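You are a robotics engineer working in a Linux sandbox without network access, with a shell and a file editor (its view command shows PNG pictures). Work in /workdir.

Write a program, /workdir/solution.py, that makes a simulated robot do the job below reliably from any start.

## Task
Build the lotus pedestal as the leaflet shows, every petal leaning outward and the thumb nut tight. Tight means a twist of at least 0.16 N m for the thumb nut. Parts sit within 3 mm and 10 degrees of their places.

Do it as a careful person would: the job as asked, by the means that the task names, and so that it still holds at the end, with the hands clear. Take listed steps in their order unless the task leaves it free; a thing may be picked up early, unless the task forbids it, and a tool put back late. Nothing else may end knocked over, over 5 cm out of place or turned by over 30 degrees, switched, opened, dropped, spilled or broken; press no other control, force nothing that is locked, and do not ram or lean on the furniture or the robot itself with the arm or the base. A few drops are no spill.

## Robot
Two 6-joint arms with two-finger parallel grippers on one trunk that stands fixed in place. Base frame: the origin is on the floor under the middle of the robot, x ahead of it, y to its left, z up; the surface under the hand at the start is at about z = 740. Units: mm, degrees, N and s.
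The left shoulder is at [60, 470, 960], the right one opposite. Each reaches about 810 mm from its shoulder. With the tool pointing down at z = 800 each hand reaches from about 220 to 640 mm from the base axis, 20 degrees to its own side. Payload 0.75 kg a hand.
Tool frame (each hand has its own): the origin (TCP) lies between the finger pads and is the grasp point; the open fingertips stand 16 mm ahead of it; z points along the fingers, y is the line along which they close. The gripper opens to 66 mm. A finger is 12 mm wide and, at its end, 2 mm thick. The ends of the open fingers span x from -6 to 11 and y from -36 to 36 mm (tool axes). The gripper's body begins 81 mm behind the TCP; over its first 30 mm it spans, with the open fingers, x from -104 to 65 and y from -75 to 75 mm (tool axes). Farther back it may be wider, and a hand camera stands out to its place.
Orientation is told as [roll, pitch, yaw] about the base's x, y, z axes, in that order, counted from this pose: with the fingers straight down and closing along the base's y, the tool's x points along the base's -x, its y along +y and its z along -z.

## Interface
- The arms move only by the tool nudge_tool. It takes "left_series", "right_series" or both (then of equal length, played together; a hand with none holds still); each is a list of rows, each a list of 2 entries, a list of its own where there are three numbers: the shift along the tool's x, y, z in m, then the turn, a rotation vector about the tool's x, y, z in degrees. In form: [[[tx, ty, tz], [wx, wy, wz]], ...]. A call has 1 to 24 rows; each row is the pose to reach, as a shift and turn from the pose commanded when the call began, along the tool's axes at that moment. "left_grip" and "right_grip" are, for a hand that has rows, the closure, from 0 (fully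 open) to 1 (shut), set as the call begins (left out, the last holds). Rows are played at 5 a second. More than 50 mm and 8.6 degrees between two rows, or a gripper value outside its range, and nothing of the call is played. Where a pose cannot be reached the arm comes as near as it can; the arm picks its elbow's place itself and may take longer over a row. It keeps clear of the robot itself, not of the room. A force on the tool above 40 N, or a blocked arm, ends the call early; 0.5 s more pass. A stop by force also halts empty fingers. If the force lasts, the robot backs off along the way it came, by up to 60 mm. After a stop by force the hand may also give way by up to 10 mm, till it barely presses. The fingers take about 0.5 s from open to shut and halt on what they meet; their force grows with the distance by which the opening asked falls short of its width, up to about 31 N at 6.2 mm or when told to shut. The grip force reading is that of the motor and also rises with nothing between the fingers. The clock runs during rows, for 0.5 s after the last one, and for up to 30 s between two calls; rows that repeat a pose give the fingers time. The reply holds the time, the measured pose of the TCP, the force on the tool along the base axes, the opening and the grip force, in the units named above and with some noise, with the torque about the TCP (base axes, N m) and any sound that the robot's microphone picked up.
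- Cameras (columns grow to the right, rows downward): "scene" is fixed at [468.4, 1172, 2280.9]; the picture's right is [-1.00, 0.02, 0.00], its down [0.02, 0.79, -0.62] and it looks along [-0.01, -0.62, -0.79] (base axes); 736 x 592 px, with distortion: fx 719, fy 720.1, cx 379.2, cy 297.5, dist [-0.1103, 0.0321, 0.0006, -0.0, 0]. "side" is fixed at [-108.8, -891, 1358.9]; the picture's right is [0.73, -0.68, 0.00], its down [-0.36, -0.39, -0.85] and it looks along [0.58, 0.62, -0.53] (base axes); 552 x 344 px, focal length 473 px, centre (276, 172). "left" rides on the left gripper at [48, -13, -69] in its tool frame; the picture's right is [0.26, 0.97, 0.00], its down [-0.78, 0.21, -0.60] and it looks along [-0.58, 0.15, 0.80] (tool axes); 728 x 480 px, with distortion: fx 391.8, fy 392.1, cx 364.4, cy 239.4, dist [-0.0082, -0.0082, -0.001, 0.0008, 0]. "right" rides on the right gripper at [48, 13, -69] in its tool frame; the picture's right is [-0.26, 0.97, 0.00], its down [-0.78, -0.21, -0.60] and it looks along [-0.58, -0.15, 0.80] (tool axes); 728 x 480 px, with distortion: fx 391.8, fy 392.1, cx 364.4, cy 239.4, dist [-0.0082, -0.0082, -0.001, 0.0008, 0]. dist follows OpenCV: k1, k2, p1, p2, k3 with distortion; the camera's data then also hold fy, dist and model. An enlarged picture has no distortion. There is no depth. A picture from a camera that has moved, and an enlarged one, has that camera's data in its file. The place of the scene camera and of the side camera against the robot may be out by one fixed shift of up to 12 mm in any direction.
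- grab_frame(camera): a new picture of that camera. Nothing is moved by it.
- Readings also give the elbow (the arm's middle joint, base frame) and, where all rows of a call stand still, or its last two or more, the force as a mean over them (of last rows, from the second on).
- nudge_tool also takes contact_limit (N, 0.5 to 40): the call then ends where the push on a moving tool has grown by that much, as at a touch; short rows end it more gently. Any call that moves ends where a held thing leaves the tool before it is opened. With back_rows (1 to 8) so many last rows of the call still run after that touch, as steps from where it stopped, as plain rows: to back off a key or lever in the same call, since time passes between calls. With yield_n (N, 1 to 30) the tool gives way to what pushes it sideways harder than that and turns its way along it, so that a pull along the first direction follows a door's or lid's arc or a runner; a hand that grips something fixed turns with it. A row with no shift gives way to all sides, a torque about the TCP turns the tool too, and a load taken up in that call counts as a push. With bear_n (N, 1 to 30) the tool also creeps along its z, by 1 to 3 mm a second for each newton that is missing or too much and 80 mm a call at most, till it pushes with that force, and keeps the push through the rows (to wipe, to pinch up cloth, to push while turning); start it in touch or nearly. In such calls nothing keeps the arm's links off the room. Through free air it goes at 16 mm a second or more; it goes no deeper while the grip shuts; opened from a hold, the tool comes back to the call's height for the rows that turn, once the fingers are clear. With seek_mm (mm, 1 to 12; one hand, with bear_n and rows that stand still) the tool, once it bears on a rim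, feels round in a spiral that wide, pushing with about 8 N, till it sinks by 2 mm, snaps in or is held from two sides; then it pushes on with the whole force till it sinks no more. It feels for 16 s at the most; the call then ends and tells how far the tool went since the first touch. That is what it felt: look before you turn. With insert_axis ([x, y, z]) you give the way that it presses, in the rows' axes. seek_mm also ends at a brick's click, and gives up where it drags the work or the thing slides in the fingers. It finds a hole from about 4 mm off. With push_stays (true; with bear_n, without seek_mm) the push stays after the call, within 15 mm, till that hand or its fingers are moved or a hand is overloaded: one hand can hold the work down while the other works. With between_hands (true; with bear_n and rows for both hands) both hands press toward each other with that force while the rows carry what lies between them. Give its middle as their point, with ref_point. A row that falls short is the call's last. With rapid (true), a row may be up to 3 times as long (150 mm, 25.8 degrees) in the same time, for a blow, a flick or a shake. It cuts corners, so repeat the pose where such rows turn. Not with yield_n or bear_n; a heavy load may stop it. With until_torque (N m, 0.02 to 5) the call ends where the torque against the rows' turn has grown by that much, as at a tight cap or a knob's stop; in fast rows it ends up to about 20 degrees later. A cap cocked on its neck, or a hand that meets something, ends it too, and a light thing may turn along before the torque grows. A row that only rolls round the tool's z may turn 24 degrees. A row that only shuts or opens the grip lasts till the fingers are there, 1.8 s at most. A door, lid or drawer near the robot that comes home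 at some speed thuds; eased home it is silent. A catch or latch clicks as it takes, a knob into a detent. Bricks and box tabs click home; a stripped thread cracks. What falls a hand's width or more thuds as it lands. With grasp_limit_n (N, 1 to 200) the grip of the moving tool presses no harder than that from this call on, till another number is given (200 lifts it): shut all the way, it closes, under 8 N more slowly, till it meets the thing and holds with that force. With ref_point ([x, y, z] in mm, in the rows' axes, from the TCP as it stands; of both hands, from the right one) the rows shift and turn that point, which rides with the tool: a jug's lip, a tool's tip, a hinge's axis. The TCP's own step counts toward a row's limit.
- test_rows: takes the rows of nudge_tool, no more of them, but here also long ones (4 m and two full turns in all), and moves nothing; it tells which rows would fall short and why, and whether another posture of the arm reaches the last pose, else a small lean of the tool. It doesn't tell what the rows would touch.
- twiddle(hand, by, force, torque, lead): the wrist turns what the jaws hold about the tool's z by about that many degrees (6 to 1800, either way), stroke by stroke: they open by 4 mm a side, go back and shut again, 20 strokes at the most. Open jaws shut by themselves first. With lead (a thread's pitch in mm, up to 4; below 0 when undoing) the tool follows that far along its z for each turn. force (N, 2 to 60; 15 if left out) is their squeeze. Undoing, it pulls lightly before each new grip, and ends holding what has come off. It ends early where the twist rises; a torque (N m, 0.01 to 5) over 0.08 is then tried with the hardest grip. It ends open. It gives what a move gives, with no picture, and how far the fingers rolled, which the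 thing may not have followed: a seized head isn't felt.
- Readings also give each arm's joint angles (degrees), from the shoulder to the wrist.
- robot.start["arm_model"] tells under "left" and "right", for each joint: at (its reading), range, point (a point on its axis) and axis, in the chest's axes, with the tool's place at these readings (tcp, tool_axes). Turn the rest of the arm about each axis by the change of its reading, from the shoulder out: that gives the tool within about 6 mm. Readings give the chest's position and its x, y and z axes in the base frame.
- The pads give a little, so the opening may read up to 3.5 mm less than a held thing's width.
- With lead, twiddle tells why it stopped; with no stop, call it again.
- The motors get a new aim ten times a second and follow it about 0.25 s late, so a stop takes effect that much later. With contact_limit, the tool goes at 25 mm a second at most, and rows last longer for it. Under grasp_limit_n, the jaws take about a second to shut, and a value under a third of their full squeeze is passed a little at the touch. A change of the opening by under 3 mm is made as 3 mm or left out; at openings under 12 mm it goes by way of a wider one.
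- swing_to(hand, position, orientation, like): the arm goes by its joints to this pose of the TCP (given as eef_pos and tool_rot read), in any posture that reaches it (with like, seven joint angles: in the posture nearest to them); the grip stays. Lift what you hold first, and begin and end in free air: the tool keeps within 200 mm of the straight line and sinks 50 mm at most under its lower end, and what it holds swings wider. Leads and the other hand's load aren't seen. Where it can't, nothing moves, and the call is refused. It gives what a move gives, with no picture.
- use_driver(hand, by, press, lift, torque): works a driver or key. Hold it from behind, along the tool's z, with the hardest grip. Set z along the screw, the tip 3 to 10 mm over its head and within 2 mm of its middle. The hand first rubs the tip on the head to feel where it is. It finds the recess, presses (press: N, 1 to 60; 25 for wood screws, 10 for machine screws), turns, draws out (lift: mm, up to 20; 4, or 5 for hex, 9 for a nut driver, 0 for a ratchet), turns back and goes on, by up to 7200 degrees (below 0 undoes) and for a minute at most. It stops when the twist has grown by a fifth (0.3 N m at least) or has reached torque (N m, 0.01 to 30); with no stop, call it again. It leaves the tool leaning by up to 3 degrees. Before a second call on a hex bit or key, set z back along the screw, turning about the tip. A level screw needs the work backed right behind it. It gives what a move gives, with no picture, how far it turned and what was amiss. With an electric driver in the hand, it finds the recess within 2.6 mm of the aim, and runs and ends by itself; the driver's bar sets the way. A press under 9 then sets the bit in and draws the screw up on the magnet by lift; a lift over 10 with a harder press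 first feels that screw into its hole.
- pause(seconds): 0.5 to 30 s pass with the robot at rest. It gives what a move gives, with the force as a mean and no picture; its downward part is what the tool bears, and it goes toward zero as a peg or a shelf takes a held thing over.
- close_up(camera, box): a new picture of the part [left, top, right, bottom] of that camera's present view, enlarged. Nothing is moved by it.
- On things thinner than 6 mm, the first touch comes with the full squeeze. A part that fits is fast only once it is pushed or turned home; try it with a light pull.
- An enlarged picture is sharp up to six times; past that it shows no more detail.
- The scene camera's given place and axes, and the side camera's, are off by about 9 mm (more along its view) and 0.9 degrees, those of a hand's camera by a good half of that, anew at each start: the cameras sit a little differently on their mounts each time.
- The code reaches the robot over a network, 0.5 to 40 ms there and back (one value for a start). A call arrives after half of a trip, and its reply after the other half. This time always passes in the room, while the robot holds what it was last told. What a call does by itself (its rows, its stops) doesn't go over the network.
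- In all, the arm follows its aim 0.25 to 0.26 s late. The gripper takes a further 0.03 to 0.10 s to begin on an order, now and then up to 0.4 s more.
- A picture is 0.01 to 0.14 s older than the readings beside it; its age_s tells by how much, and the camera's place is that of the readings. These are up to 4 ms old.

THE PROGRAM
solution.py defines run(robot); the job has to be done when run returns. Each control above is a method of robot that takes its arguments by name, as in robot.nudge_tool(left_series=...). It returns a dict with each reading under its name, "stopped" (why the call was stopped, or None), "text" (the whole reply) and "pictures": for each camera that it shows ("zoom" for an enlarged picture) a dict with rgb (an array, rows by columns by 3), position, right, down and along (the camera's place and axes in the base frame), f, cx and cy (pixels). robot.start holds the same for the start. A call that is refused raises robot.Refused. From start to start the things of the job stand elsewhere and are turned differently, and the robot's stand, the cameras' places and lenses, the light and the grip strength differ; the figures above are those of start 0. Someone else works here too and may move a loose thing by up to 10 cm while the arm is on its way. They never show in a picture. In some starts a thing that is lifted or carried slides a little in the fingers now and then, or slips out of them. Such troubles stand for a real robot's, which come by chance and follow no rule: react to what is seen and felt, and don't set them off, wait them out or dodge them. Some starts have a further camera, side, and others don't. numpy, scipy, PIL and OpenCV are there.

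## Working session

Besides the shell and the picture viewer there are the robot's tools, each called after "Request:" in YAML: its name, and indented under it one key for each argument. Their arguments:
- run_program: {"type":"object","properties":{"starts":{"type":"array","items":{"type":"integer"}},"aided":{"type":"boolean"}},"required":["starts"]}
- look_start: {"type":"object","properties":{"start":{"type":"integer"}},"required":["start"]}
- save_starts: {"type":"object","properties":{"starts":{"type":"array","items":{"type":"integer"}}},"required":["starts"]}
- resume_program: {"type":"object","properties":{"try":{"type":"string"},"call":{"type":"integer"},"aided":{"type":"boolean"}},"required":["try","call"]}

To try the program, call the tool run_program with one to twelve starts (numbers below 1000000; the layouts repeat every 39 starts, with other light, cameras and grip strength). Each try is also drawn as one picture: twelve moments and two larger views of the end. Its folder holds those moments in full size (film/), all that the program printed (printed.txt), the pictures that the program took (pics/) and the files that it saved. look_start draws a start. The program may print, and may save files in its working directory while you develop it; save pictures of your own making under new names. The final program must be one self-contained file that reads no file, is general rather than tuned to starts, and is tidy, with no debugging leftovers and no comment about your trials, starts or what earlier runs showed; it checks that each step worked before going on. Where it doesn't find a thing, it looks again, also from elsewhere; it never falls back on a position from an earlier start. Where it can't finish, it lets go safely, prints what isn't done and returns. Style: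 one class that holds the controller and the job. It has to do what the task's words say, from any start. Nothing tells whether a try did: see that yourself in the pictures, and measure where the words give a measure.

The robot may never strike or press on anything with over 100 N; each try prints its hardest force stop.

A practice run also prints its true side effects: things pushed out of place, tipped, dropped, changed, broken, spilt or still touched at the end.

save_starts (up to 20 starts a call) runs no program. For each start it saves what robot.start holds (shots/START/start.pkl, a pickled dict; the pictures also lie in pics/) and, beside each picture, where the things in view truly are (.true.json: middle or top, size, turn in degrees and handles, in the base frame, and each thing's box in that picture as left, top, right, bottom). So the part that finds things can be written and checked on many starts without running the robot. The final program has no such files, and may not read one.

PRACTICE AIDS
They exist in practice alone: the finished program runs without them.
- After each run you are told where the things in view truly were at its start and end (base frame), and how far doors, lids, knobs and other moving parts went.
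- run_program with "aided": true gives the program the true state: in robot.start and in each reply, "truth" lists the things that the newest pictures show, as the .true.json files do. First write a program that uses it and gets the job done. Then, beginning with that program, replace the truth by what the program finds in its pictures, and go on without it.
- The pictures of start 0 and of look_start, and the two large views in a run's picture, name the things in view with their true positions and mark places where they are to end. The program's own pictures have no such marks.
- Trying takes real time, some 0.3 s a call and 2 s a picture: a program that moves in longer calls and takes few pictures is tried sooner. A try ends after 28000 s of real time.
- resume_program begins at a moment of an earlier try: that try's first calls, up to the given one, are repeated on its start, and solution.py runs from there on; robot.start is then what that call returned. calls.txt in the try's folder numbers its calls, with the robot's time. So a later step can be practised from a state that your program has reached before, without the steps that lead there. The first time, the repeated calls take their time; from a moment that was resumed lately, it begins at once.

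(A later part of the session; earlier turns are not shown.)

```bash
cd /workdir && wc -l src/*.py && cat w/build.sh && cat w/x9.py && cat src/m_job.py
```

```text
   131 src/a_geom.py
   139 src/b_mesh.py
   252 src/c_parts.py
   329 src/d_vision.py
    80 src/d_zpush.py
    76 src/e_arm.py
   380 src/f_control.py
    86 src/g_calib.py
   201 src/h_find.py
   256 src/i_handle.py
   254 src/j_stack.py
   239 src/k_petal.py
   134 src/l_nut.py
   118 src/m_job.py
  2675 total
#!/bin/bash
# build.sh experiment.py
cd /workdir; cat src/[a-z]_*.py w/tail.py $1 > solution.py; python3 -m py_compile solution.py
TIME_LIMIT=2400
_roll=LotusBuilder.roll
def roll(self,arm,place,angle,*a,**k):
    ok=_roll(self,arm,place,angle,*a,**k)
    note('roll',angle,ok,'q6',arm.read[5],'M',arm.moment,'w',arm.width,'err',self.tool(arm)[:3,3]-place,'yaw',bearing(self.base.pose[:2,0]))
    return ok
LotusBuilder.roll=roll
def experiment(b):
    b.build(); CHECK[SPY.n]=world(b)
    # ------------------------------------------------------------ the job

    def handiest(self, kind):
        """The loose part of a kind that is easiest to get, and the arm on its side."""
        def nearest_arm(thing):
            return self.arms[1 if middle_of(thing)[1] > -40 * kind.side else -1]

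        def trouble(thing):
            middle = middle_of(thing)
            return (60 * thing.failures + norm((middle - shoulder_of(nearest_arm(thing).side))[:2]) - 4 * middle[2]
                    - 0.5 * abs(middle[1]) + 3 * max(carry(inverse(self.table), middle)[0] + 100, 0))

        thing = min((thing for thing in self.all_of(kind) if thing.seat is None), key=trouble)
        return thing, nearest_arm(thing)

    def fetch(self, arm, thing):
        """Picks up a loose part, or pushes it to where it can be picked up; each try at a part takes other chances."""
        try:
            if thing.failures % 7 == 6:
                self.look_over()
            thing = self.inspect(arm, thing)
            grasp = (self.plan_petal_grasp if is_one_of(thing.kind, PETALS) else self.plan_hub_grasp)(arm, thing)
            awkward = grasp is None or grasp.risk > (1.5, 1, 1.5, 3)[thing.failures % 4]
            stroke = self.plan_push(arm, thing) if awkward else None
            if stroke:
                self.push(arm, thing, stroke)
            else:
                self.take(arm, thing, need(grasp, f"the {thing.kind.name} can be neither gripped nor pushed free"))
        finally:
            thing.failures += 1

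    def advance(self, kind):
        """Does the next thing that brings a part of this kind toward its seat."""
        arm = next((arm for arm in self.arms.values() if arm.load), None)
        if arm:
            arm.load.tries += 1
            if arm.load.tries > 3 or arm.load.kind is not kind:
                self.lay_down(arm)
            elif not arm.load.final:
                self.hand_over(arm)
            else:
                (self.insert if is_one_of(kind, PETALS) else self.set_on_stud if kind is NUT else self.put_on_post)(arm)
        elif len(self.all_of(kind)) == len(self.built(kind)):
            if is_one_of(kind, PETALS):
                self.attempt(self.count_petals)
            if len(self.built(kind)) < kind.count:
                self.search_for(kind)
        else:
            thing, arm = self.handiest(kind)
            if is_one_of(kind, PETALS):
                self.face_slot_to(arm if stands(thing) else self.other(arm), kind)
            self.fetch(arm, thing)

    def persist(self, step, progress, goal=1):
        """Repeats a step until the progress reaches the goal, starting anew wherever it goes wrong."""
        trouble, tries = "it took too many tries", 0
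        while progress() < goal:
            before, tries = progress(), tries + 1
            need(tries <= PATIENCE and self.clock < TIME_LIMIT, trouble)
            try:
                step()
            except (RuntimeError, self.robot.Refused) as error:
                trouble = str(error)
                self.take_in(self.robot.pause(seconds=0.5))
            tries *= progress() <= before

    def fit_all(self, kind):
        """Builds in all parts of a kind. The base goes to a handy place first, and petals are counted afterward."""
        if kind is LARGE_PETAL or kind is POD:
            self.attempt(self.arrange_base)
        for _ in range(3):
            self.persist(lambda: self.advance(kind), lambda: len(self.built(kind)), kind.count)
            if is_one_of(kind, PETALS):
                self.attempt(self.count_petals)
            if len(self.built(kind)) == kind.count:
                return

    def attempt(self, step, *arguments):
        """Does a step that the job can go on without."""
        try:
            step(*arguments)
        except (RuntimeError, self.robot.Refused):
            pass

    def look_around(self):
        self.calibrate()
        views = self.survey(self.arms[-1]) + self.survey(self.arms[1])
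        self.map_room(views)
        self.track_racks(views)
        self.discover(views)

    def finish_nut(self):
        self.fit_all(NUT)
        self.turn_nut()

    def clear_hands(self):
        """Lays down what the hands still hold, and takes them away from the work."""
        for arm in self.arms.values():
            if arm.load:
                self.attempt(self.lay_down, arm)
            elif self.base:
                self.attempt(self.withdraw, arm)
        for arm in [*self.arms.values()] * 2:
            self.attempt(self.park, arm)

    def build(self):
        """Does the whole job, and tells what is left undone."""
        try:
            self.look_around()
            for kind in STEPS[:-1]:
                self.fit_all(kind)
            self.persist(self.finish_nut, lambda: self.twist, TIGHT)
        except (RuntimeError, self.robot.Refused) as error:
            print(f"Gave up: {error}.")
        self.clear_hands()
        undone = [f"{kind.count - len(self.built(kind))} x {kind.name} not fitted" for kind in STEPS
                  if len(self.built(kind)) < kind.count] + ["thumb nut not tight"] * (self.twist < TIGHT)
        print("Not done: " + ", ".join(undone) if undone else f"The pedestal is built; the nut took {self.twist:.2f} N m.")
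```

```bash
cd /workdir && cat src/j_stack.py
```

```text
    # ------------------------------------------------------------ the base and its post

    def put_base(self, pose):
        for thing in self.built():
            thing.pose = pose @ thing.seat

    def assembly(self):
        """The base with all that is built onto it, as one kind of thing."""
        return Record(shape=joined([(thing.kind.shape, thing.seat) for thing in self.built()]), tint=None)

    def watch(self, arm, frame_points=None):
        """Takes a free hand to where it has the whole base in view, out of the other's way."""
        toward = self.azimuth_of(arm, self.base.pose[:3, 3])
        wishes = [(abs(aside) / 30 + abs(rise - 38) / 20 + abs(distance - 370) / 50, toward + aside * arm.side, rise, distance)
                  for aside in (10, -10, 30, -35, 55) for rise in (38, 50, 26, 64) for distance in (370, 300)]
        points = carry(self.base.pose, [[0, 0, 60], [0, 0, POST_TOP]])
        frame_points = self.base_frame() if frame_points is None else frame_points
        view = self.look_at(arm, points, wishes, self.built(), frame_points)
        if view is None and not self.other(arm).load and self.park(self.other(arm)):
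            view = self.look_at(arm, points, wishes, self.built(), frame_points)
        return need(view, "can't get a look at the base")

    def side_views(self, arm, points, frame_points, earlier=()):
        """Close views of points, from well apart, as many as make two with the earlier ones."""
        target, views = points.mean(0), list(earlier)
        toward = self.azimuth_of(arm, target)
        for _ in range(2 - len(earlier)):
            taken = [(view.pose[:3, 3] - target) * [1, 1, 0] for view in views]
            wishes = [(abs(rise - 35) / 50 + distance / 120 + (not taken) * (abs(aside) < 30) * 0.4
                       + sum(max(60 - angle_between(eye, heading(toward + aside)), 0) / 12 for eye in taken),
                       toward + aside, rise, distance)
                      for aside in range(-75, 91, 15) for rise in (22, 35, 50) for distance in (170, 220)]
            views += filter(None, [self.look_at(arm, points, wishes, frame_points=frame_points)])
        return views[len(earlier):]

    def base_frame(self):
        return carry(self.base.pose, np.vstack([circle(95, 0, 8), circle(60, POST_TOP + 30, 8)]))

    def locate_base(self, arm, view=None):
        """Brings the base's pose up to date from where the arm watches it, and seeks it if it was moved."""
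        whole, others = self.assembly(), self.shapes(self.built())
        holder = self.other(arm)
        others += [(holder.load.kind.shape, self.tool(holder) @ holder.load.hold)] if holder.load else []
        view = view or self.look(arm, self.base_frame())
        found = fit_across([view], whole, self.base.pose, [5, 5, 1.5, 0.4, 0.4, 4], others)
        if found.support < 0.62:
            guesses = [(whole, self.base.pose @ turn(Z * yaw), ON_A_LEVEL) for yaw in range(-180, 180, 6)]
            wide = self.look(arm)
            sought = best_match([wide], guesses if self.built(*PETALS) else guesses[25:35], 130, [], tried=8)
            found = sought if sought and sought.support > found.support + 0.05 else found
            need(found.support > 0.5, "the base isn't to be seen")
        self.put_base(upright([*found.pose[:2, 3], TABLE], bearing(found.pose[:2, 0])))
        return view

    def true_view(self, view, things, others=()):
        """Corrects a view's camera so that it sees built things where they are known to be.

        Petals have play in their slots, so they count only where too little else shows.
        """
        for chosen in ([thing for thing in things if not is_one_of(thing.kind, PETALS)], things):
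            whole = Record(shape=joined([(thing.kind.shape, thing.seat) for thing in chosen]), tint=None)
            middle = shift(carry(self.base.pose, whole.shape.points).mean(0) * [0, 0, 1] - Z * TABLE)
            whole.shape = joined([(whole.shape, inverse(middle))])
            pose = self.base.pose @ middle
            found = fit_across([view], whole, pose, [3, 3, 2.5, 0.5, 0.5, 1.5], [*self.shapes(chosen), *others])
            if found.support > 0.5:
                view.pose, view.error = pose @ inverse(found.pose) @ view.pose, 0.35
                break
        return found.support

    def threading(self, arm, kind, hold, width):
        """The best way to lower a part so held over the post, or None."""
        level, obstacles = LEVELS[kind.name], self.obstacles()
        seats = [upright(Z * level, yaw) for yaw in range(0, 360, 60 if kind.period == 60 else 12)]
        options = [Record(cost=0.0, seat=seat, pose=self.base.pose @ shift(Z * (POST_TOP + 14 - level)) @ seat @ inverse(hold))
                   for seat in seats]
        best = None
        for option in self.ranked(arm, options)[:7]:
            seated = self.base.pose @ option.seat @ inverse(hold)
            for option.drop in (0, 6, 12, 20):
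                poses = [shift(Z * (option.drop + rise)) @ seated for rise in (0, 15, 35)]
                room = self.room_for(arm, poses, min(width + 10, 66), obstacles)
                if room > 1.5:
                    option.cost += option.drop / 5 + (1 - room / 10) ** 2 + self.strain(arm, self.reach(arm, poses[0]))
                    best = option if best is None or option.cost < best.cost else best
                    break
        return best

    def plan_hub_grasp(self, arm, thing):
        """The grasp with which a round part is best put on the post; else any, to lay it down better or to turn it over."""
        by_style = {}
        for tilt in (0, 15, 25, 35, 45, 52):
            for flip in (0, 180):
                grasps = hub_grasps(thing.kind, tilt, flip)
                clear = list(islice(self.clear_grasps(arm, thing, grasps), 4))
                if clear:
                    by_style[tilt, flip] = min(clear, key=lambda grasp: grasp.cost)
        for (tilt, _), grasp in by_style.items():
            if thing.kind is NUT:
                grasp.cost += tilt
            else:
                way = self.threading(arm, thing.kind, grasp.hold, grasp.width)
                grasp.cost += way.cost + (tilt / 60) ** 2 if way else 20 + tilt / 20
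        if not by_style and thing.pose[2, 2] < 0.3:
            return self.plan_passing(arm, thing, upturned_grasps(thing.kind))
        return min(by_style.values(), key=lambda grasp: grasp.cost, default=None)

    def aim_over_post(self, arm, way):
        """Holds the part just over the post, and measures it against the post with both cameras."""
        load, watcher = arm.load, self.other(arm)
        hover = shift(Z * (POST_TOP + 14 - way.seat[2, 3])) @ self.base.pose @ way.seat
        need(self.bring(arm, hover @ inverse(load.hold)), "no way to the post")
        need(arm.load, f"the {load.kind.name} slipped")
        part = self.tool(arm) @ load.hold
        top = np.vstack([corners_of(load.kind, part), carry(self.base.pose, circle(45, POST_TOP - 90, 6))])
        views = [self.watch(watcher, top), self.look(arm, top)]
        seen = [self.true_view(view, self.built(), [(load.kind.shape, part)]) for view in views]
        if min(seen) < 0.5 and load.kind is NUT:
            views += self.side_views(watcher, carry(self.base.pose, circle(3, POST_TOP, 6)), top, views[:1])
            seen += [self.true_view(view, self.built(), [(load.kind.shape, part)]) for view in views[2:]]
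        need(max(seen) > 0.5, "the post isn't where it was")
        need(self.measure_load(arm, views, [3, 3, 3, 4, 4, 4]) > 0.5, f"the {load.kind.name} isn't seen in the jaws")

    def lower(self, arm, pose, pace, sway):
        """Lowers the tool to the pose, swaying where it is held up; tells how far above it stays."""
        self.glide(arm, shift(-Z * 1.5) @ pose, pace, free=False)
        for radius in sway:
            short = self.tool(arm)[2, 3] - pose[2, 3]
            if short < 2.0 or not arm.load:
                break
            press = shift(Z * max(short - 7, -3)) @ pose
            around = [moved(press, np.r_[heading(angle) * radius, 0, 0, 1.2 * radius * np.sin(np.radians(2 * angle + 40))])
                      for angle in range(0, 361, 45)] + [press]
            route = [joints for joints in (self.reach(arm, place) for place in around) if joints is not None]
            self.follow({arm.side: route or [self.joints(arm)]}, 2 * radius, False)
            if self.tool(arm)[2, 3] - pose[2, 3] < short - 2:
                self.glide(arm, shift(-Z * 2.5) @ pose, pace, free=False)
        return self.tool(arm)[2, 3] - pose[2, 3]

    def put_on_post(self, arm):
        """Lowers the held round part over the post, down to its seat."""
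        load, watcher = arm.load, self.other(arm)
        kind, level = load.kind, LEVELS[load.kind.name]
        self.locate_base(watcher, self.watch(watcher))
        way = self.threading(arm, kind, load.hold, load.width)
        if way is None:
            self.lay_down(arm)
            return self.arrange_base()
        self.aim_over_post(arm, way)
        seated = self.base.pose @ way.seat @ inverse(load.hold)
        over = shift(Z * (POST_TOP - 8 - level)) @ seated
        self.glide(arm, shift(Z * 12) @ over)
        self.settle(arm, shift(Z * 12) @ over, load.hold[:3, 3])
        short = self.lower(arm, shift(Z * max(168 - level, 0)) @ seated, 9, (1.5, 3))
        if short < 4 and level + way.drop < 168:
            short = self.lower(arm, shift(Z * way.drop) @ seated, 14, (1.5, 1.5, 2.5))
        if short > 5 and arm.load and self.tool(arm)[2, 3] - seated[2, 3] > 165 - level:
            self.glide(arm, shift(Z * 25) @ over, 14, free=False)
            need(False, f"the {kind.name} doesn't go over the post")
        self.let_go(arm, load.width + 12)
        self.confirm_seated(watcher, kind, way.seat)

    def confirm_seated(self, watcher, kind, seat):
        """Takes a part for built in, if the watching hand sees it on its seat."""
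        view = self.look(watcher, self.base_frame())
        thing = self.add(Record(kind=kind, pose=self.base.pose @ seat), seat)
        self.locate_base(watcher, view)
        self.true_view(view, self.built())
        fits = [fit(view, kind.shape, shift(Z * rise) @ thing.pose, [1, 1, 2, 1, 1, 3], self.shapes([thing]), None, (8, 4))
                for rise in np.arange(0, POST_TOP - seat[2, 3], 4)]
        found = max(fits, key=lambda match: match.support + 0.1 * (match is fits[0]))
        if found.support < 0.45 or found.pose[2, 3] - thing.pose[2, 3] > 2.5:
            self.forget(thing)
            need(False, f"the {kind.name} isn't on its seat")

    def handle(self):
        """The width and height at which the base is gripped: by its post, until the seed pod hides that."""
        top = self.built(NUT) or self.built(POD)
        return (top[0].kind.grip[0], top[0].seat[2, 3] + top[0].kind.grip[1]) if top else (16, 171)

    def shift_base(self, arm, target):
        """Lifts the base a little, or slides it, to the target; False if the arm can't."""
        obstacles, handle = self.obstacles(arm, self.built()), self.handle()
        lift = 0 if self.built(POD) else 8 if self.base_can_slide(target, obstacles) else 42
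        change, opening = step_between(self.base.pose, target), min(handle[0] + 18, 66)
        options = [Record(cost=(tilt / 25) ** 2, hold=hub_hold(handle, azimuth, tilt, flip))
                   for azimuth in range(30, 390, 60) for tilt in (0, 12, 25, 40) for flip in (0, 180)[:2 if tilt else 1]]
        for option in options:
            option.pose = self.base.pose @ inverse(option.hold)
            end = self.reach(arm, target @ inverse(option.hold))
            option.cost += np.inf if end is None else self.strain(arm, end)
        stack = [(thing.kind.solid, thing.pose) for thing in self.built()]
        for option in self.ranked(arm, options):
            poses = [shift(Z * lift) @ moved(self.base.pose, change * part) @ inverse(option.hold)
                     for part in np.linspace(0, 1, 3 + int(max(norm(change[:3]) / 15, abs(change[5]) / 8)))]
            route = [self.reach(arm, pose) for pose in poses]
            away = unit(Z * 0.3 - option.pose[:3, 2])
            if (option.cost == np.inf or self.room_for(arm, poses, handle[0] + 8, obstacles) < 4
                    or np.abs(np.diff(route, axis=0)).max() > 35
                    or self.room_for(arm, [shift(away * back) @ option.pose for back in (0, 20, 44)], opening, stack) < 1
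                    or not self.travel(arm, shift(away * 44) @ option.pose, width=min(opening + 6, 66))):
                continue
            self.grip_base(arm, option.hold, away)
            sag = np.array([0, -1.0, -0.55, 0, 0, 0]) * (lift > 0)
            self.follow({arm.side: [joints + sag for joints in route]}, 12, False)
            self.follow({arm.side: self.line(arm, self.tool(arm), target @ inverse(option.hold)) or route[-1:]}, 5, False)
            self.put_base(target)
            self.let_go(arm, opening + 2, away)
            return True
        return False

    def base_can_slide(self, target, obstacles):
        return all(self.clearance([(BASE.solid, shift(Z * 4) @ between(self.base.pose, target, part))], obstacles,
                                  5, table=False) >= 4 for part in np.linspace(0, 1, 9))

    def grip_base(self, arm, hold, away):
        """Looks from close by, and shuts the jaws on the base's handle."""
        width, height = self.handle()
        view = self.look(arm, carry(self.base.pose, np.vstack([circle(45, 110, 6), circle(5, POST_TOP, 6)])))
        camera, spot = view.pose, carry(self.base.pose, Z * height)
        need(self.true_view(view, self.built()) > 0.5, "the base isn't where it was")
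        pose = shift(carry(camera @ inverse(view.pose), spot) - spot) @ self.base.pose @ inverse(hold)
        self.glide(arm, pose, 16, width=min(width + 18, 66))
        self.settle(arm, pose, tolerance=1.3, tries=2)
        if not -5 < self.grip(arm, 0) - width < 3.5:
            self.let_go(arm, width + 24, away)
            need(False, "the grip on the base failed")

    def base_place(self):
        """The nearest free place for the base at which the right hand can stand upright over its post."""
        here = self.base.pose[:3, 3]
        places = np.array([here + [x, y, 8] for x in range(-160, 161, 8) for y in range(-240, 241, 8)])
        room = np.min([distances(*body, places) for body in self.obstacles(spare=self.built())], axis=0) - 87
        edge = carry(inverse(self.table), places)[:, 0] + self.table_size[0]
        right, left = (np.linalg.norm((places - shoulder_of(side))[:, :2], axis=1) for side in (-1, 1))
        way = np.linalg.norm((places - here)[:, :2], axis=1)
        spans = ([(right - 515) / 14, (left - 700) / 45] if len(self.built(*PETALS)) == 12
                 else [(right - 535) / 30, (left - 635) / 22])
        faults = [*spans, (88 - edge) / 12, (28 - room) / 14]
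        costs = (np.maximum(faults, 0) ** 2).sum(0) + way / 200 + (0.8 + 99 * (room < 5)) * (way > 0)
        return places[costs.argmin()] - 8 * Z

    def arrange_base(self, yaw=0.0):
        """Brings the base to a handy place and turns it by yaw, with the right hand if that is free."""
        arm = self.arms[1 if self.arms[-1].load else -1]
        watcher = self.other(arm)
        self.locate_base(*([arm, self.watch(arm)] if watcher.load else [watcher, self.watch(watcher)]))
        place = self.base_place()
        for part in (1, 0.5):
            target = between(self.base.pose, upright(place, bearing(self.base.pose[:2, 0]) + yaw), part)
            if norm(step_between(self.base.pose, target)) < 1 or self.shift_base(arm, target):
                return self.locate_base(*([arm, self.watch(arm)] if watcher.load else [watcher]))
        need(False, "the base can't be moved")
```

```bash
cd /workdir && cat src/i_handle.py
```

```text
    # ------------------------------------------------------------ picking up and laying down

    def inspect(self, arm, thing):
        """Looks at a loose thing and its neighbours from near by; the thing as it is now."""
        middle, views = middle_of(thing), []
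        toward = self.azimuth_of(arm, middle)
        wishes = [((75 - rise) / 30 + abs(aside) / 100 + distance / 150, toward + aside, rise, distance)
                  for rise in (75, 62, 50, 40) for aside in (0, 40, -40, 90, -90, 180) for distance in (190, 240, 300)]
        points = carry(thing.pose, thing.kind.solid.dots[::6])
        views.append(need(self.look_at(arm, points, wishes, [thing]), f"can't get a look at the {thing.kind.name}"))
        if self.track_racks(views) and thing.failures % 2 == 0:
            self.look_over()
            need(False, "a rack has been moved")
        self.review(views, middle, 70)
        if thing.failures or not (is_one_of(thing, self.things) and lies_level(thing)):
            first = unit(views[0].pose[:3, 3] - middle)
            wishes = [(abs(angle_between(first, heading(toward + aside, rise)) - 40) / 10 + distance / 150,
                       toward + aside, rise, distance) for rise in (85, 70, 55, 40) for aside in range(-180, 180, 30)
                      for distance in (190, 250)]
            views += filter(None, [self.look_at(arm, points, wishes, [thing])])
            thing = self.identify_afresh(thing, views)
        near = [other for other in self.all_of(thing.kind) if other.seat is None and norm(middle_of(other) - middle) < 40]
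        self.mirages += [] if near else [(thing.kind, middle)]
        return min(need(near, f"the {thing.kind.name} isn't where it was"), key=lambda t: norm(middle_of(t) - middle))

    def identify_afresh(self, thing, views):
        """Weighs what is known of a thing against a new search for it in the views."""
        near = [other for other in self.all_of(thing.kind)
                if other.seat is None and norm(middle_of(other) - middle_of(thing)) < 30]
        if near:
            thing = min(near, key=lambda other: norm(middle_of(other) - middle_of(thing)))
            self.forget(thing)
        found = [identify(order, project(order[0], middle_of(thing)), [thing.kind], self.shapes(), self.possible)
                 for order in (views, views[::-1])[:len(views)]]
        kept = fit_across(views, thing.kind, thing.pose, [4, 4, 4, 7, 7, 7], self.shapes())
        best = max(filter(None, [kept, *found]), key=lambda match: match.support + 0.02 * lies_level(match))
        if best.support > 0.55 and (self.missing([thing.kind]) or best.support > 0.75 and self.possible(best)):
            thing.pose = best.pose
            self.things.append(thing)
        self.discover(views)
        return thing

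    def clear_grasps(self, arm, thing, grasps, most=400):
        """Those grasps of a thing for which there is reach and room, about the cheapest first."""
        others, body = self.obstacles(arm, [thing]), [(thing.kind.solid, thing.pose)]
        others = [other for other in others if gap_between(other, body[0], 420) < 420 or other[0] is WALL_SOLID]
        for grasp in grasps:
            grasp.pose, grasp.opening = thing.pose @ inverse(grasp.hold), min(grasp.width + 2 * grasp.spare, 66)
        for grasp in self.ranked(arm, grasps)[:most]:
            poses = [grasp.pose @ shift(-Z * back) for back in (0, 12, 26)]
            grasp.room = self.room_for(arm, poses, grasp.opening, others)
            if grasp.room > 0.5 and self.room_for(arm, [grasp.pose @ shift(-Z * STAND_OFF)], 66, others + body) > 3:
                grasp.cost += (1 - grasp.room / 10) ** 2 * 1.5
                yield grasp

    def take(self, arm, thing, grasp):
        """Looks once more from close by, grips the thing and lifts it clear."""
        kind, name = thing.kind, thing.kind.name
        need(self.bring(arm, grasp.pose @ shift(-Z * STAND_OFF), width=66), f"no way to the {name}")
        view = self.look(arm, corners_of(kind, thing.pose), 12)
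        found = fit_across([view], kind, thing.pose, slack_of(thing), self.shapes([thing]))
        if found.share > 0.25 and found.support > 0.5:
            thing.pose = found.pose
        else:
            need(found.share < 0.25 or thing.failures % 2, f"the {name} isn't where it was")
        pose = (upright(thing.pose[:3, 3], bearing(thing.pose[:2, 0])) if stands(thing) else thing.pose) @ inverse(grasp.hold)
        need(self.glide(arm, pose @ shift(-Z * 13), width=grasp.opening), f"can't reach the {name}")
        self.settle(arm, pose @ shift(-Z * 13), tolerance=1.3, tries=2)
        pose = shift(Z * self.touch_down(arm, pose)) @ pose
        self.settle(arm, pose, tolerance=1.2, tries=1)
        if not all(grasp.least < self.grip(arm, 0, force) < grasp.width + 3 for force in grasp.forces):
            self.let_go(arm, grasp.opening)
            need(False, f"the grip on the {name} failed")
        self.forget(thing)
        arm.load = Record(kind=kind, hold=grasp.hold, width=arm.width, final=grasp.final, tries=0)
        if stands(thing):
            self.unplug(arm, thing, grasp)
        self.draw_back(arm, [Z * 16, Z * 50], [Z * 16, Z * 25 - pose[:3, 2] * 40], [-pose[:3, 2] * 50])
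        need(arm.load, f"the {name} slipped")
        if not (grasp.final and is_one_of(kind, PETALS)):
            self.measure_load(arm, [self.look(arm, corners_of(kind, self.tool(arm) @ arm.load.hold))], [3, 3, 3, 6, 6, 6])

    def unplug(self, arm, petal, grasp):
        """Draws a gripped petal out of its slot. If it jams there and lifts the rack, it is put back."""
        rack = min(self.all_of(*RACKS), key=lambda rack: norm(middle_of(rack) - middle_of(petal)), default=None)
        start = self.tool(arm)
        if rack and self.draw_back(arm, [Z * 8, Z * 20]):
            view, held = self.look(arm), [(petal.kind.shape, self.tool(arm) @ grasp.hold)]
            slot, rise = shift(petal.pose[:3, 3]), shift(Z * (self.tool(arm) - start)[2, 3])
            axis = unit(cross(Z, middle_of(rack) - petal.pose[:3, 3]))
            poses = [rack.pose] + [rise @ slot @ turn(axis * sag) @ inverse(slot) @ rack.pose for sag in (0, 4, 8, 12)]
            resting, *hanging = [fit_across([view], rack.kind, pose, [3, 3, 1.5, 1.5, 1.5, 3], self.shapes([rack]) + held)
                                 for pose in poses]
            if max(found.support for found in hanging) > max(resting.support + 0.1, 0.45):
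                self.glide(arm, start, 6, free=False)
                self.let_go(arm, grasp.opening)
                self.things.append(petal)
                need(False, f"the {petal.kind.name} jams in its rack")

    def draw_back(self, arm, *ways, width=None):
        """Moves the tool away by the first of the ways, each a list of shifts, that is in reach."""
        here = self.tool(arm)
        for way in ways:
            poses = [here] + [shift(step) @ here for step in way]
            lines = [self.line(arm, a, b) for a, b in zip(poses, poses[1:])]
            if all(lines):
                return self.follow({arm.side: sum(lines, [])}, 18, False, width=width)
        return False

    def let_go(self, arm, opening, way=None):
        """Opens the jaws and draws the hand back, along the fingers unless told otherwise."""
        arm.load = None
        self.grip(arm, min(opening, 66))
        way = -self.tool(arm)[:3, 2] if way is None else way
        self.draw_back(arm, [way * 55], [way * 25, way * 35 + 30 * Z], [way * 25])

    def measure_load(self, arm, views, slack):
        """Learns from the views how the part sits in the jaws; tells how well they bear it out."""
        load = need(arm.load, "a part slipped from the jaws")
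        expected, shapes = self.tool(arm) @ load.hold, self.shapes()
        found = fit_across(views, load.kind, expected, slack, shapes)
        if found.support < 0.68:
            pivot = self.tool(arm) @ shift(TIP)
            slips = [turn(axis * angle) for axis in (X, Y) for angle in (-28, -13, 13, 28)] + [shift(Z * 7), shift(Z * 14)]
            poses = [pivot @ slip @ inverse(pivot) @ expected for slip in slips]
            if is_one_of(load.kind, PETALS) and not load.final:
                poses.append(expected @ load.kind.blade @ turn(Z * 180) @ inverse(load.kind.blade))

            def in_the_jaws(match):
                pads = carry(pivot, [[0, 0, -3], [0, 0, -10]])
                return match.length > 0.6 * found.length and distances(load.kind.solid, match.pose, pads).min() < 4

            guesses = [(load.kind, pose, [5, 5, 5, 9, 9, 9]) for pose in poses]
            slipped = best_match(views, guesses, 8, shapes, in_the_jaws, len(poses))
            found = slipped if slipped and slipped.support > max(found.support + 0.1, 0.6) else found
        if found.support > 0.5:
            load.hold = inverse(self.tool(arm)) @ found.pose
        return found.support

    def free_places(self, arm, radius):
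        """Places on the table that are easy to reach, as (cost, point); open ones cost less."""
        places = np.array([[x, y * arm.side, TABLE + 6] for x in range(300, 660, 20) for y in range(150, 640, 20)])
        room = np.min([distances(*body, places) for body in self.obstacles()], axis=0) - radius
        edge = self.edge_room(places) - radius
        span = np.linalg.norm((places - shoulder_of(arm.side))[:, :2], axis=1)
        costs = np.clip(1 - room / 50, 0, 9) ** 2 * 3 + np.clip(1 - edge / 90, 0, 9) ** 2 * 5 + ((span - 440) / 130) ** 2
        return [(costs[k], places[k]) for k in np.argsort(costs) if room[k] > 4 and edge[k] > 25]

    def lay_down(self, arm):
        """Puts what the hand holds on a free place, as near to its usual attitude as the hold allows."""
        load = arm.load
        kind, obstacles = load.kind, self.obstacles(arm)
        usual = usual_attitudes(kind)[0]
        tool = usual @ inverse(load.hold)
        steepness = angle_between(tool[:3, 2], -Z)
        axis = unit(cross(tool[:3, 2], -Z) + 1e-6 * X)
        for extra, lean in enumerate([0] + [steepness - most for most in (50, 35, 15) if most < steepness]):
            attitude = rested(kind, turn(axis * lean) @ usual, TABLE + 1)
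            attitude = shift(-carry(attitude, kind.solid.middle) * [1, 1, 0]) @ attitude
            options = [Record(cost=cost, part=upright(place * [1, 1, 0], yaw) @ attitude)
                       for cost, place in self.free_places(arm, kind.solid.radius)[:60:3] for yaw in range(0, 360, 20)]
            for option in options:
                option.pose = option.part @ inverse(load.hold)
            for option in self.ranked(arm, options)[:60]:
                for height in (0, 2, 5):
                    pose = shift(Z * height) @ option.pose
                    if (self.room_for(arm, [pose], min(load.width + 16, 66), obstacles) > 3
                            and self.travel(arm, shift(Z * 35) @ pose)):
                        need(arm.load, f"the {kind.name} slipped")
                        self.glide(arm, pose, 12, free=False)
                        self.let_go(arm, load.width + 16)
                        return self.add(Record(kind=kind, pose=option.part))
        need(False, f"there is no place to lay the {kind.name} down")

    def edge_room(self, points):
        """How far points on the table lie from its front and side edges."""
        local = carry(inverse(self.table), points)
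        return np.minimum(local[..., 0] + self.table_size[0], self.table_size[1] / 2 - np.abs(local[..., 1]))

    def strokes(self, arm, thing):
        """Straight strokes of the fingertips that would leave a thing easier to grip, the best first.

        They push it at its foot, or catch what stands up highest, such as a petal's shoulder.
        """
        corners = corners_of(thing.kind, thing.pose)
        level = TABLE + (corners[:, 2].min() > TABLE + 13) * RACKS[0].height
        origin = np.r_[middle_of(thing)[:2], level + 8]
        lower = [other for other in self.all_of(*RACKS) if level > TABLE]
        loose = [other for other in self.all_of(*LOOSE) if other.seat is None]
        fixed, low = (room_map(self.obstacles(spare=lower + spare), origin) for spare in (loose, [thing]))
        high = room_map(self.obstacles(spare=self.all_of(*RACKS) + loose), origin, (70, 130, 190))
        found = []
        for height in (level + 1.5, corners[:, 2].max() - 4.2)[:1 + is_one_of(thing.kind, PETALS)]:
            touched = flat(corners[corners[:, 2] > height + 1.5])
            tips, worth = sweeps(touched, 5.5 * thing.failures), 0
            for friction, miss in ((0.3, 0.5j), (0.7, -0.5j)):
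                middles, spins, jams = pushed(thing, touched, fixed, tips + miss * (tips[:, 1:2] - tips[:, :1]), friction)
                near_edge = 90 - self.edge_room(np.dstack([middles.real, middles.imag, 0 * spins]))
                worth += (ease_of_grip(thing, middles, spins, low, high, shoulder_of(arm.side))
                          - np.maximum([4 * jams - 4, near_edge / 3, 15 - low(middles)], 0).sum(0)) / 2
            worth -= worth[:, :1] + np.arange(tips.shape[1]) / 20
            worth[(np.minimum.accumulate(fixed(tips), axis=1) < 5) | (low(tips[:, :1]) < 8)] = -np.inf
            worth[np.abs(middles - middles[:, :1]) + 25 * np.abs(spins) < 14] = -np.inf
            for row, end in {pair for most in (8, 11, 18, 46) for pair in enumerate(worth[:, :most].argmax(1))}:
                slid, path = middles[row, end] - flat(origin), tips[row, :end + 1]
                found.append(Record(worth=worth[row, end], path=np.c_[path.real, path.imag, np.full(end + 1, height)],
                                    change=np.array([slid.real, slid.imag, 0, 0, 0, np.degrees(spins[row, end])])))
        return sorted((stroke for stroke in found if stroke.worth > 2 - thing.failures), key=lambda stroke: -stroke.worth)

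    def plan_push(self, arm, thing):
        """The best stroke that the shut fingertips can make, with the tool's poses along it; or None."""
        obstacles = self.obstacles(arm)
        fixed = self.obstacles(arm, [other for other in self.all_of(*LOOSE) if other.seat is None])
        toward = self.azimuth_of(arm, middle_of(thing))
        styles = [Record(cost=(tilt / 40) ** 2 + abs(aside) / 60 + abs(roll) / 60,
                         hold=hub_hold((0, 0), toward + aside, tilt, flip + roll))
                  for tilt in (10, 22, 31, 37, 42, 45, 48) for flip in (0, 180) for roll in (0, 20, -20)
                  for aside in range(-60, 61, 15 if tilt < 40 else 12)]
        for style in styles:
            style.pose = shift(middle_of(thing) + 30 * heading(toward)) @ inverse(style.hold)
        styles = need(self.ranked(arm, styles), f"the {thing.kind.name} is out of reach")
        costs = np.array([style.cost for style in styles])
        dots = np.vstack([-Z * HAND] + [PALM_SOLIDS[arm.side].dots[::5] - Z * back for back in (0, 40)])
        palms = np.array([carry(inverse(style.hold), dots) for style in styles])
        near = [body for body in fixed if distances(*body, middle_of(thing)[None]) < 200]

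        @lru_cache(maxsize=None)
        def palm_gaps(*spot):
            gaps = [distances(*body, (palms + spot).reshape(-1, 3)).reshape(len(styles), -1).min(1) for body in near]
            stretch = stretch_left(arm.side, palms[:, 0] + spot, HIGHEST[1] + arm.offsets[1])
            return np.min([*gaps, np.minimum(stretch + 6, 16)], axis=0)

        for stroke in self.strokes(arm, thing):
            spots = np.linspace(stroke.path[0], stroke.path[-1], 2 + len(stroke.path) // 4)
            gaps = np.minimum(*(palm_gaps(*np.round(spot / [5, 5, 1]) * [5, 5, 1]) for spot in spots[[0, -1]]))
            for k in [k for k in np.argsort(costs - gaps / 5) if gaps[k] > 5][:10]:
                stroke.poses = [shift(spot) @ inverse(styles[k].hold) for spot in spots]
                descent = [stroke.poses[0] @ shift(-Z * back) for back in (3, 14, 40)]
                if self.room_for(arm, descent, 0, obstacles) > 0.5 and self.room_for(arm, stroke.poses, 0, fixed) > 1:
                    return stroke
        return None

    def push(self, arm, thing, stroke):
        """Pushes a thing over the table with the shut fingertips; on a long stroke it is likely to be left behind."""
        first, last = stroke.poses[0], stroke.poses[-1]
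        need(self.bring(arm, first @ shift(-Z * 40), width=0), f"no way to the {thing.kind.name}")
        self.glide(arm, first @ shift(-Z * 13))
        self.settle(arm, first @ shift(-Z * 13), tolerance=1.5, tries=2)
        lowered = shift(Z * (self.touch_down(arm, first) or -1.5))
        route = [self.reach(arm, lowered @ pose) for pose in stroke.poses]
        self.follow({arm.side: [joints for joints in route if joints is not None]}, 8, False)
        back = unit(first[:3, 3] - last[:3, 3]) * 5
        self.draw_back(arm, [back, back - last[:3, 2] * 40], [-last[:3, 2] * 25])
        middle, likely = shift(middle_of(thing)), min(0.5 + 30 / norm(stroke.change[:3]), 1)
        thing.pose = moved(middle, stroke.change * likely) @ inverse(middle) @ thing.pose
```

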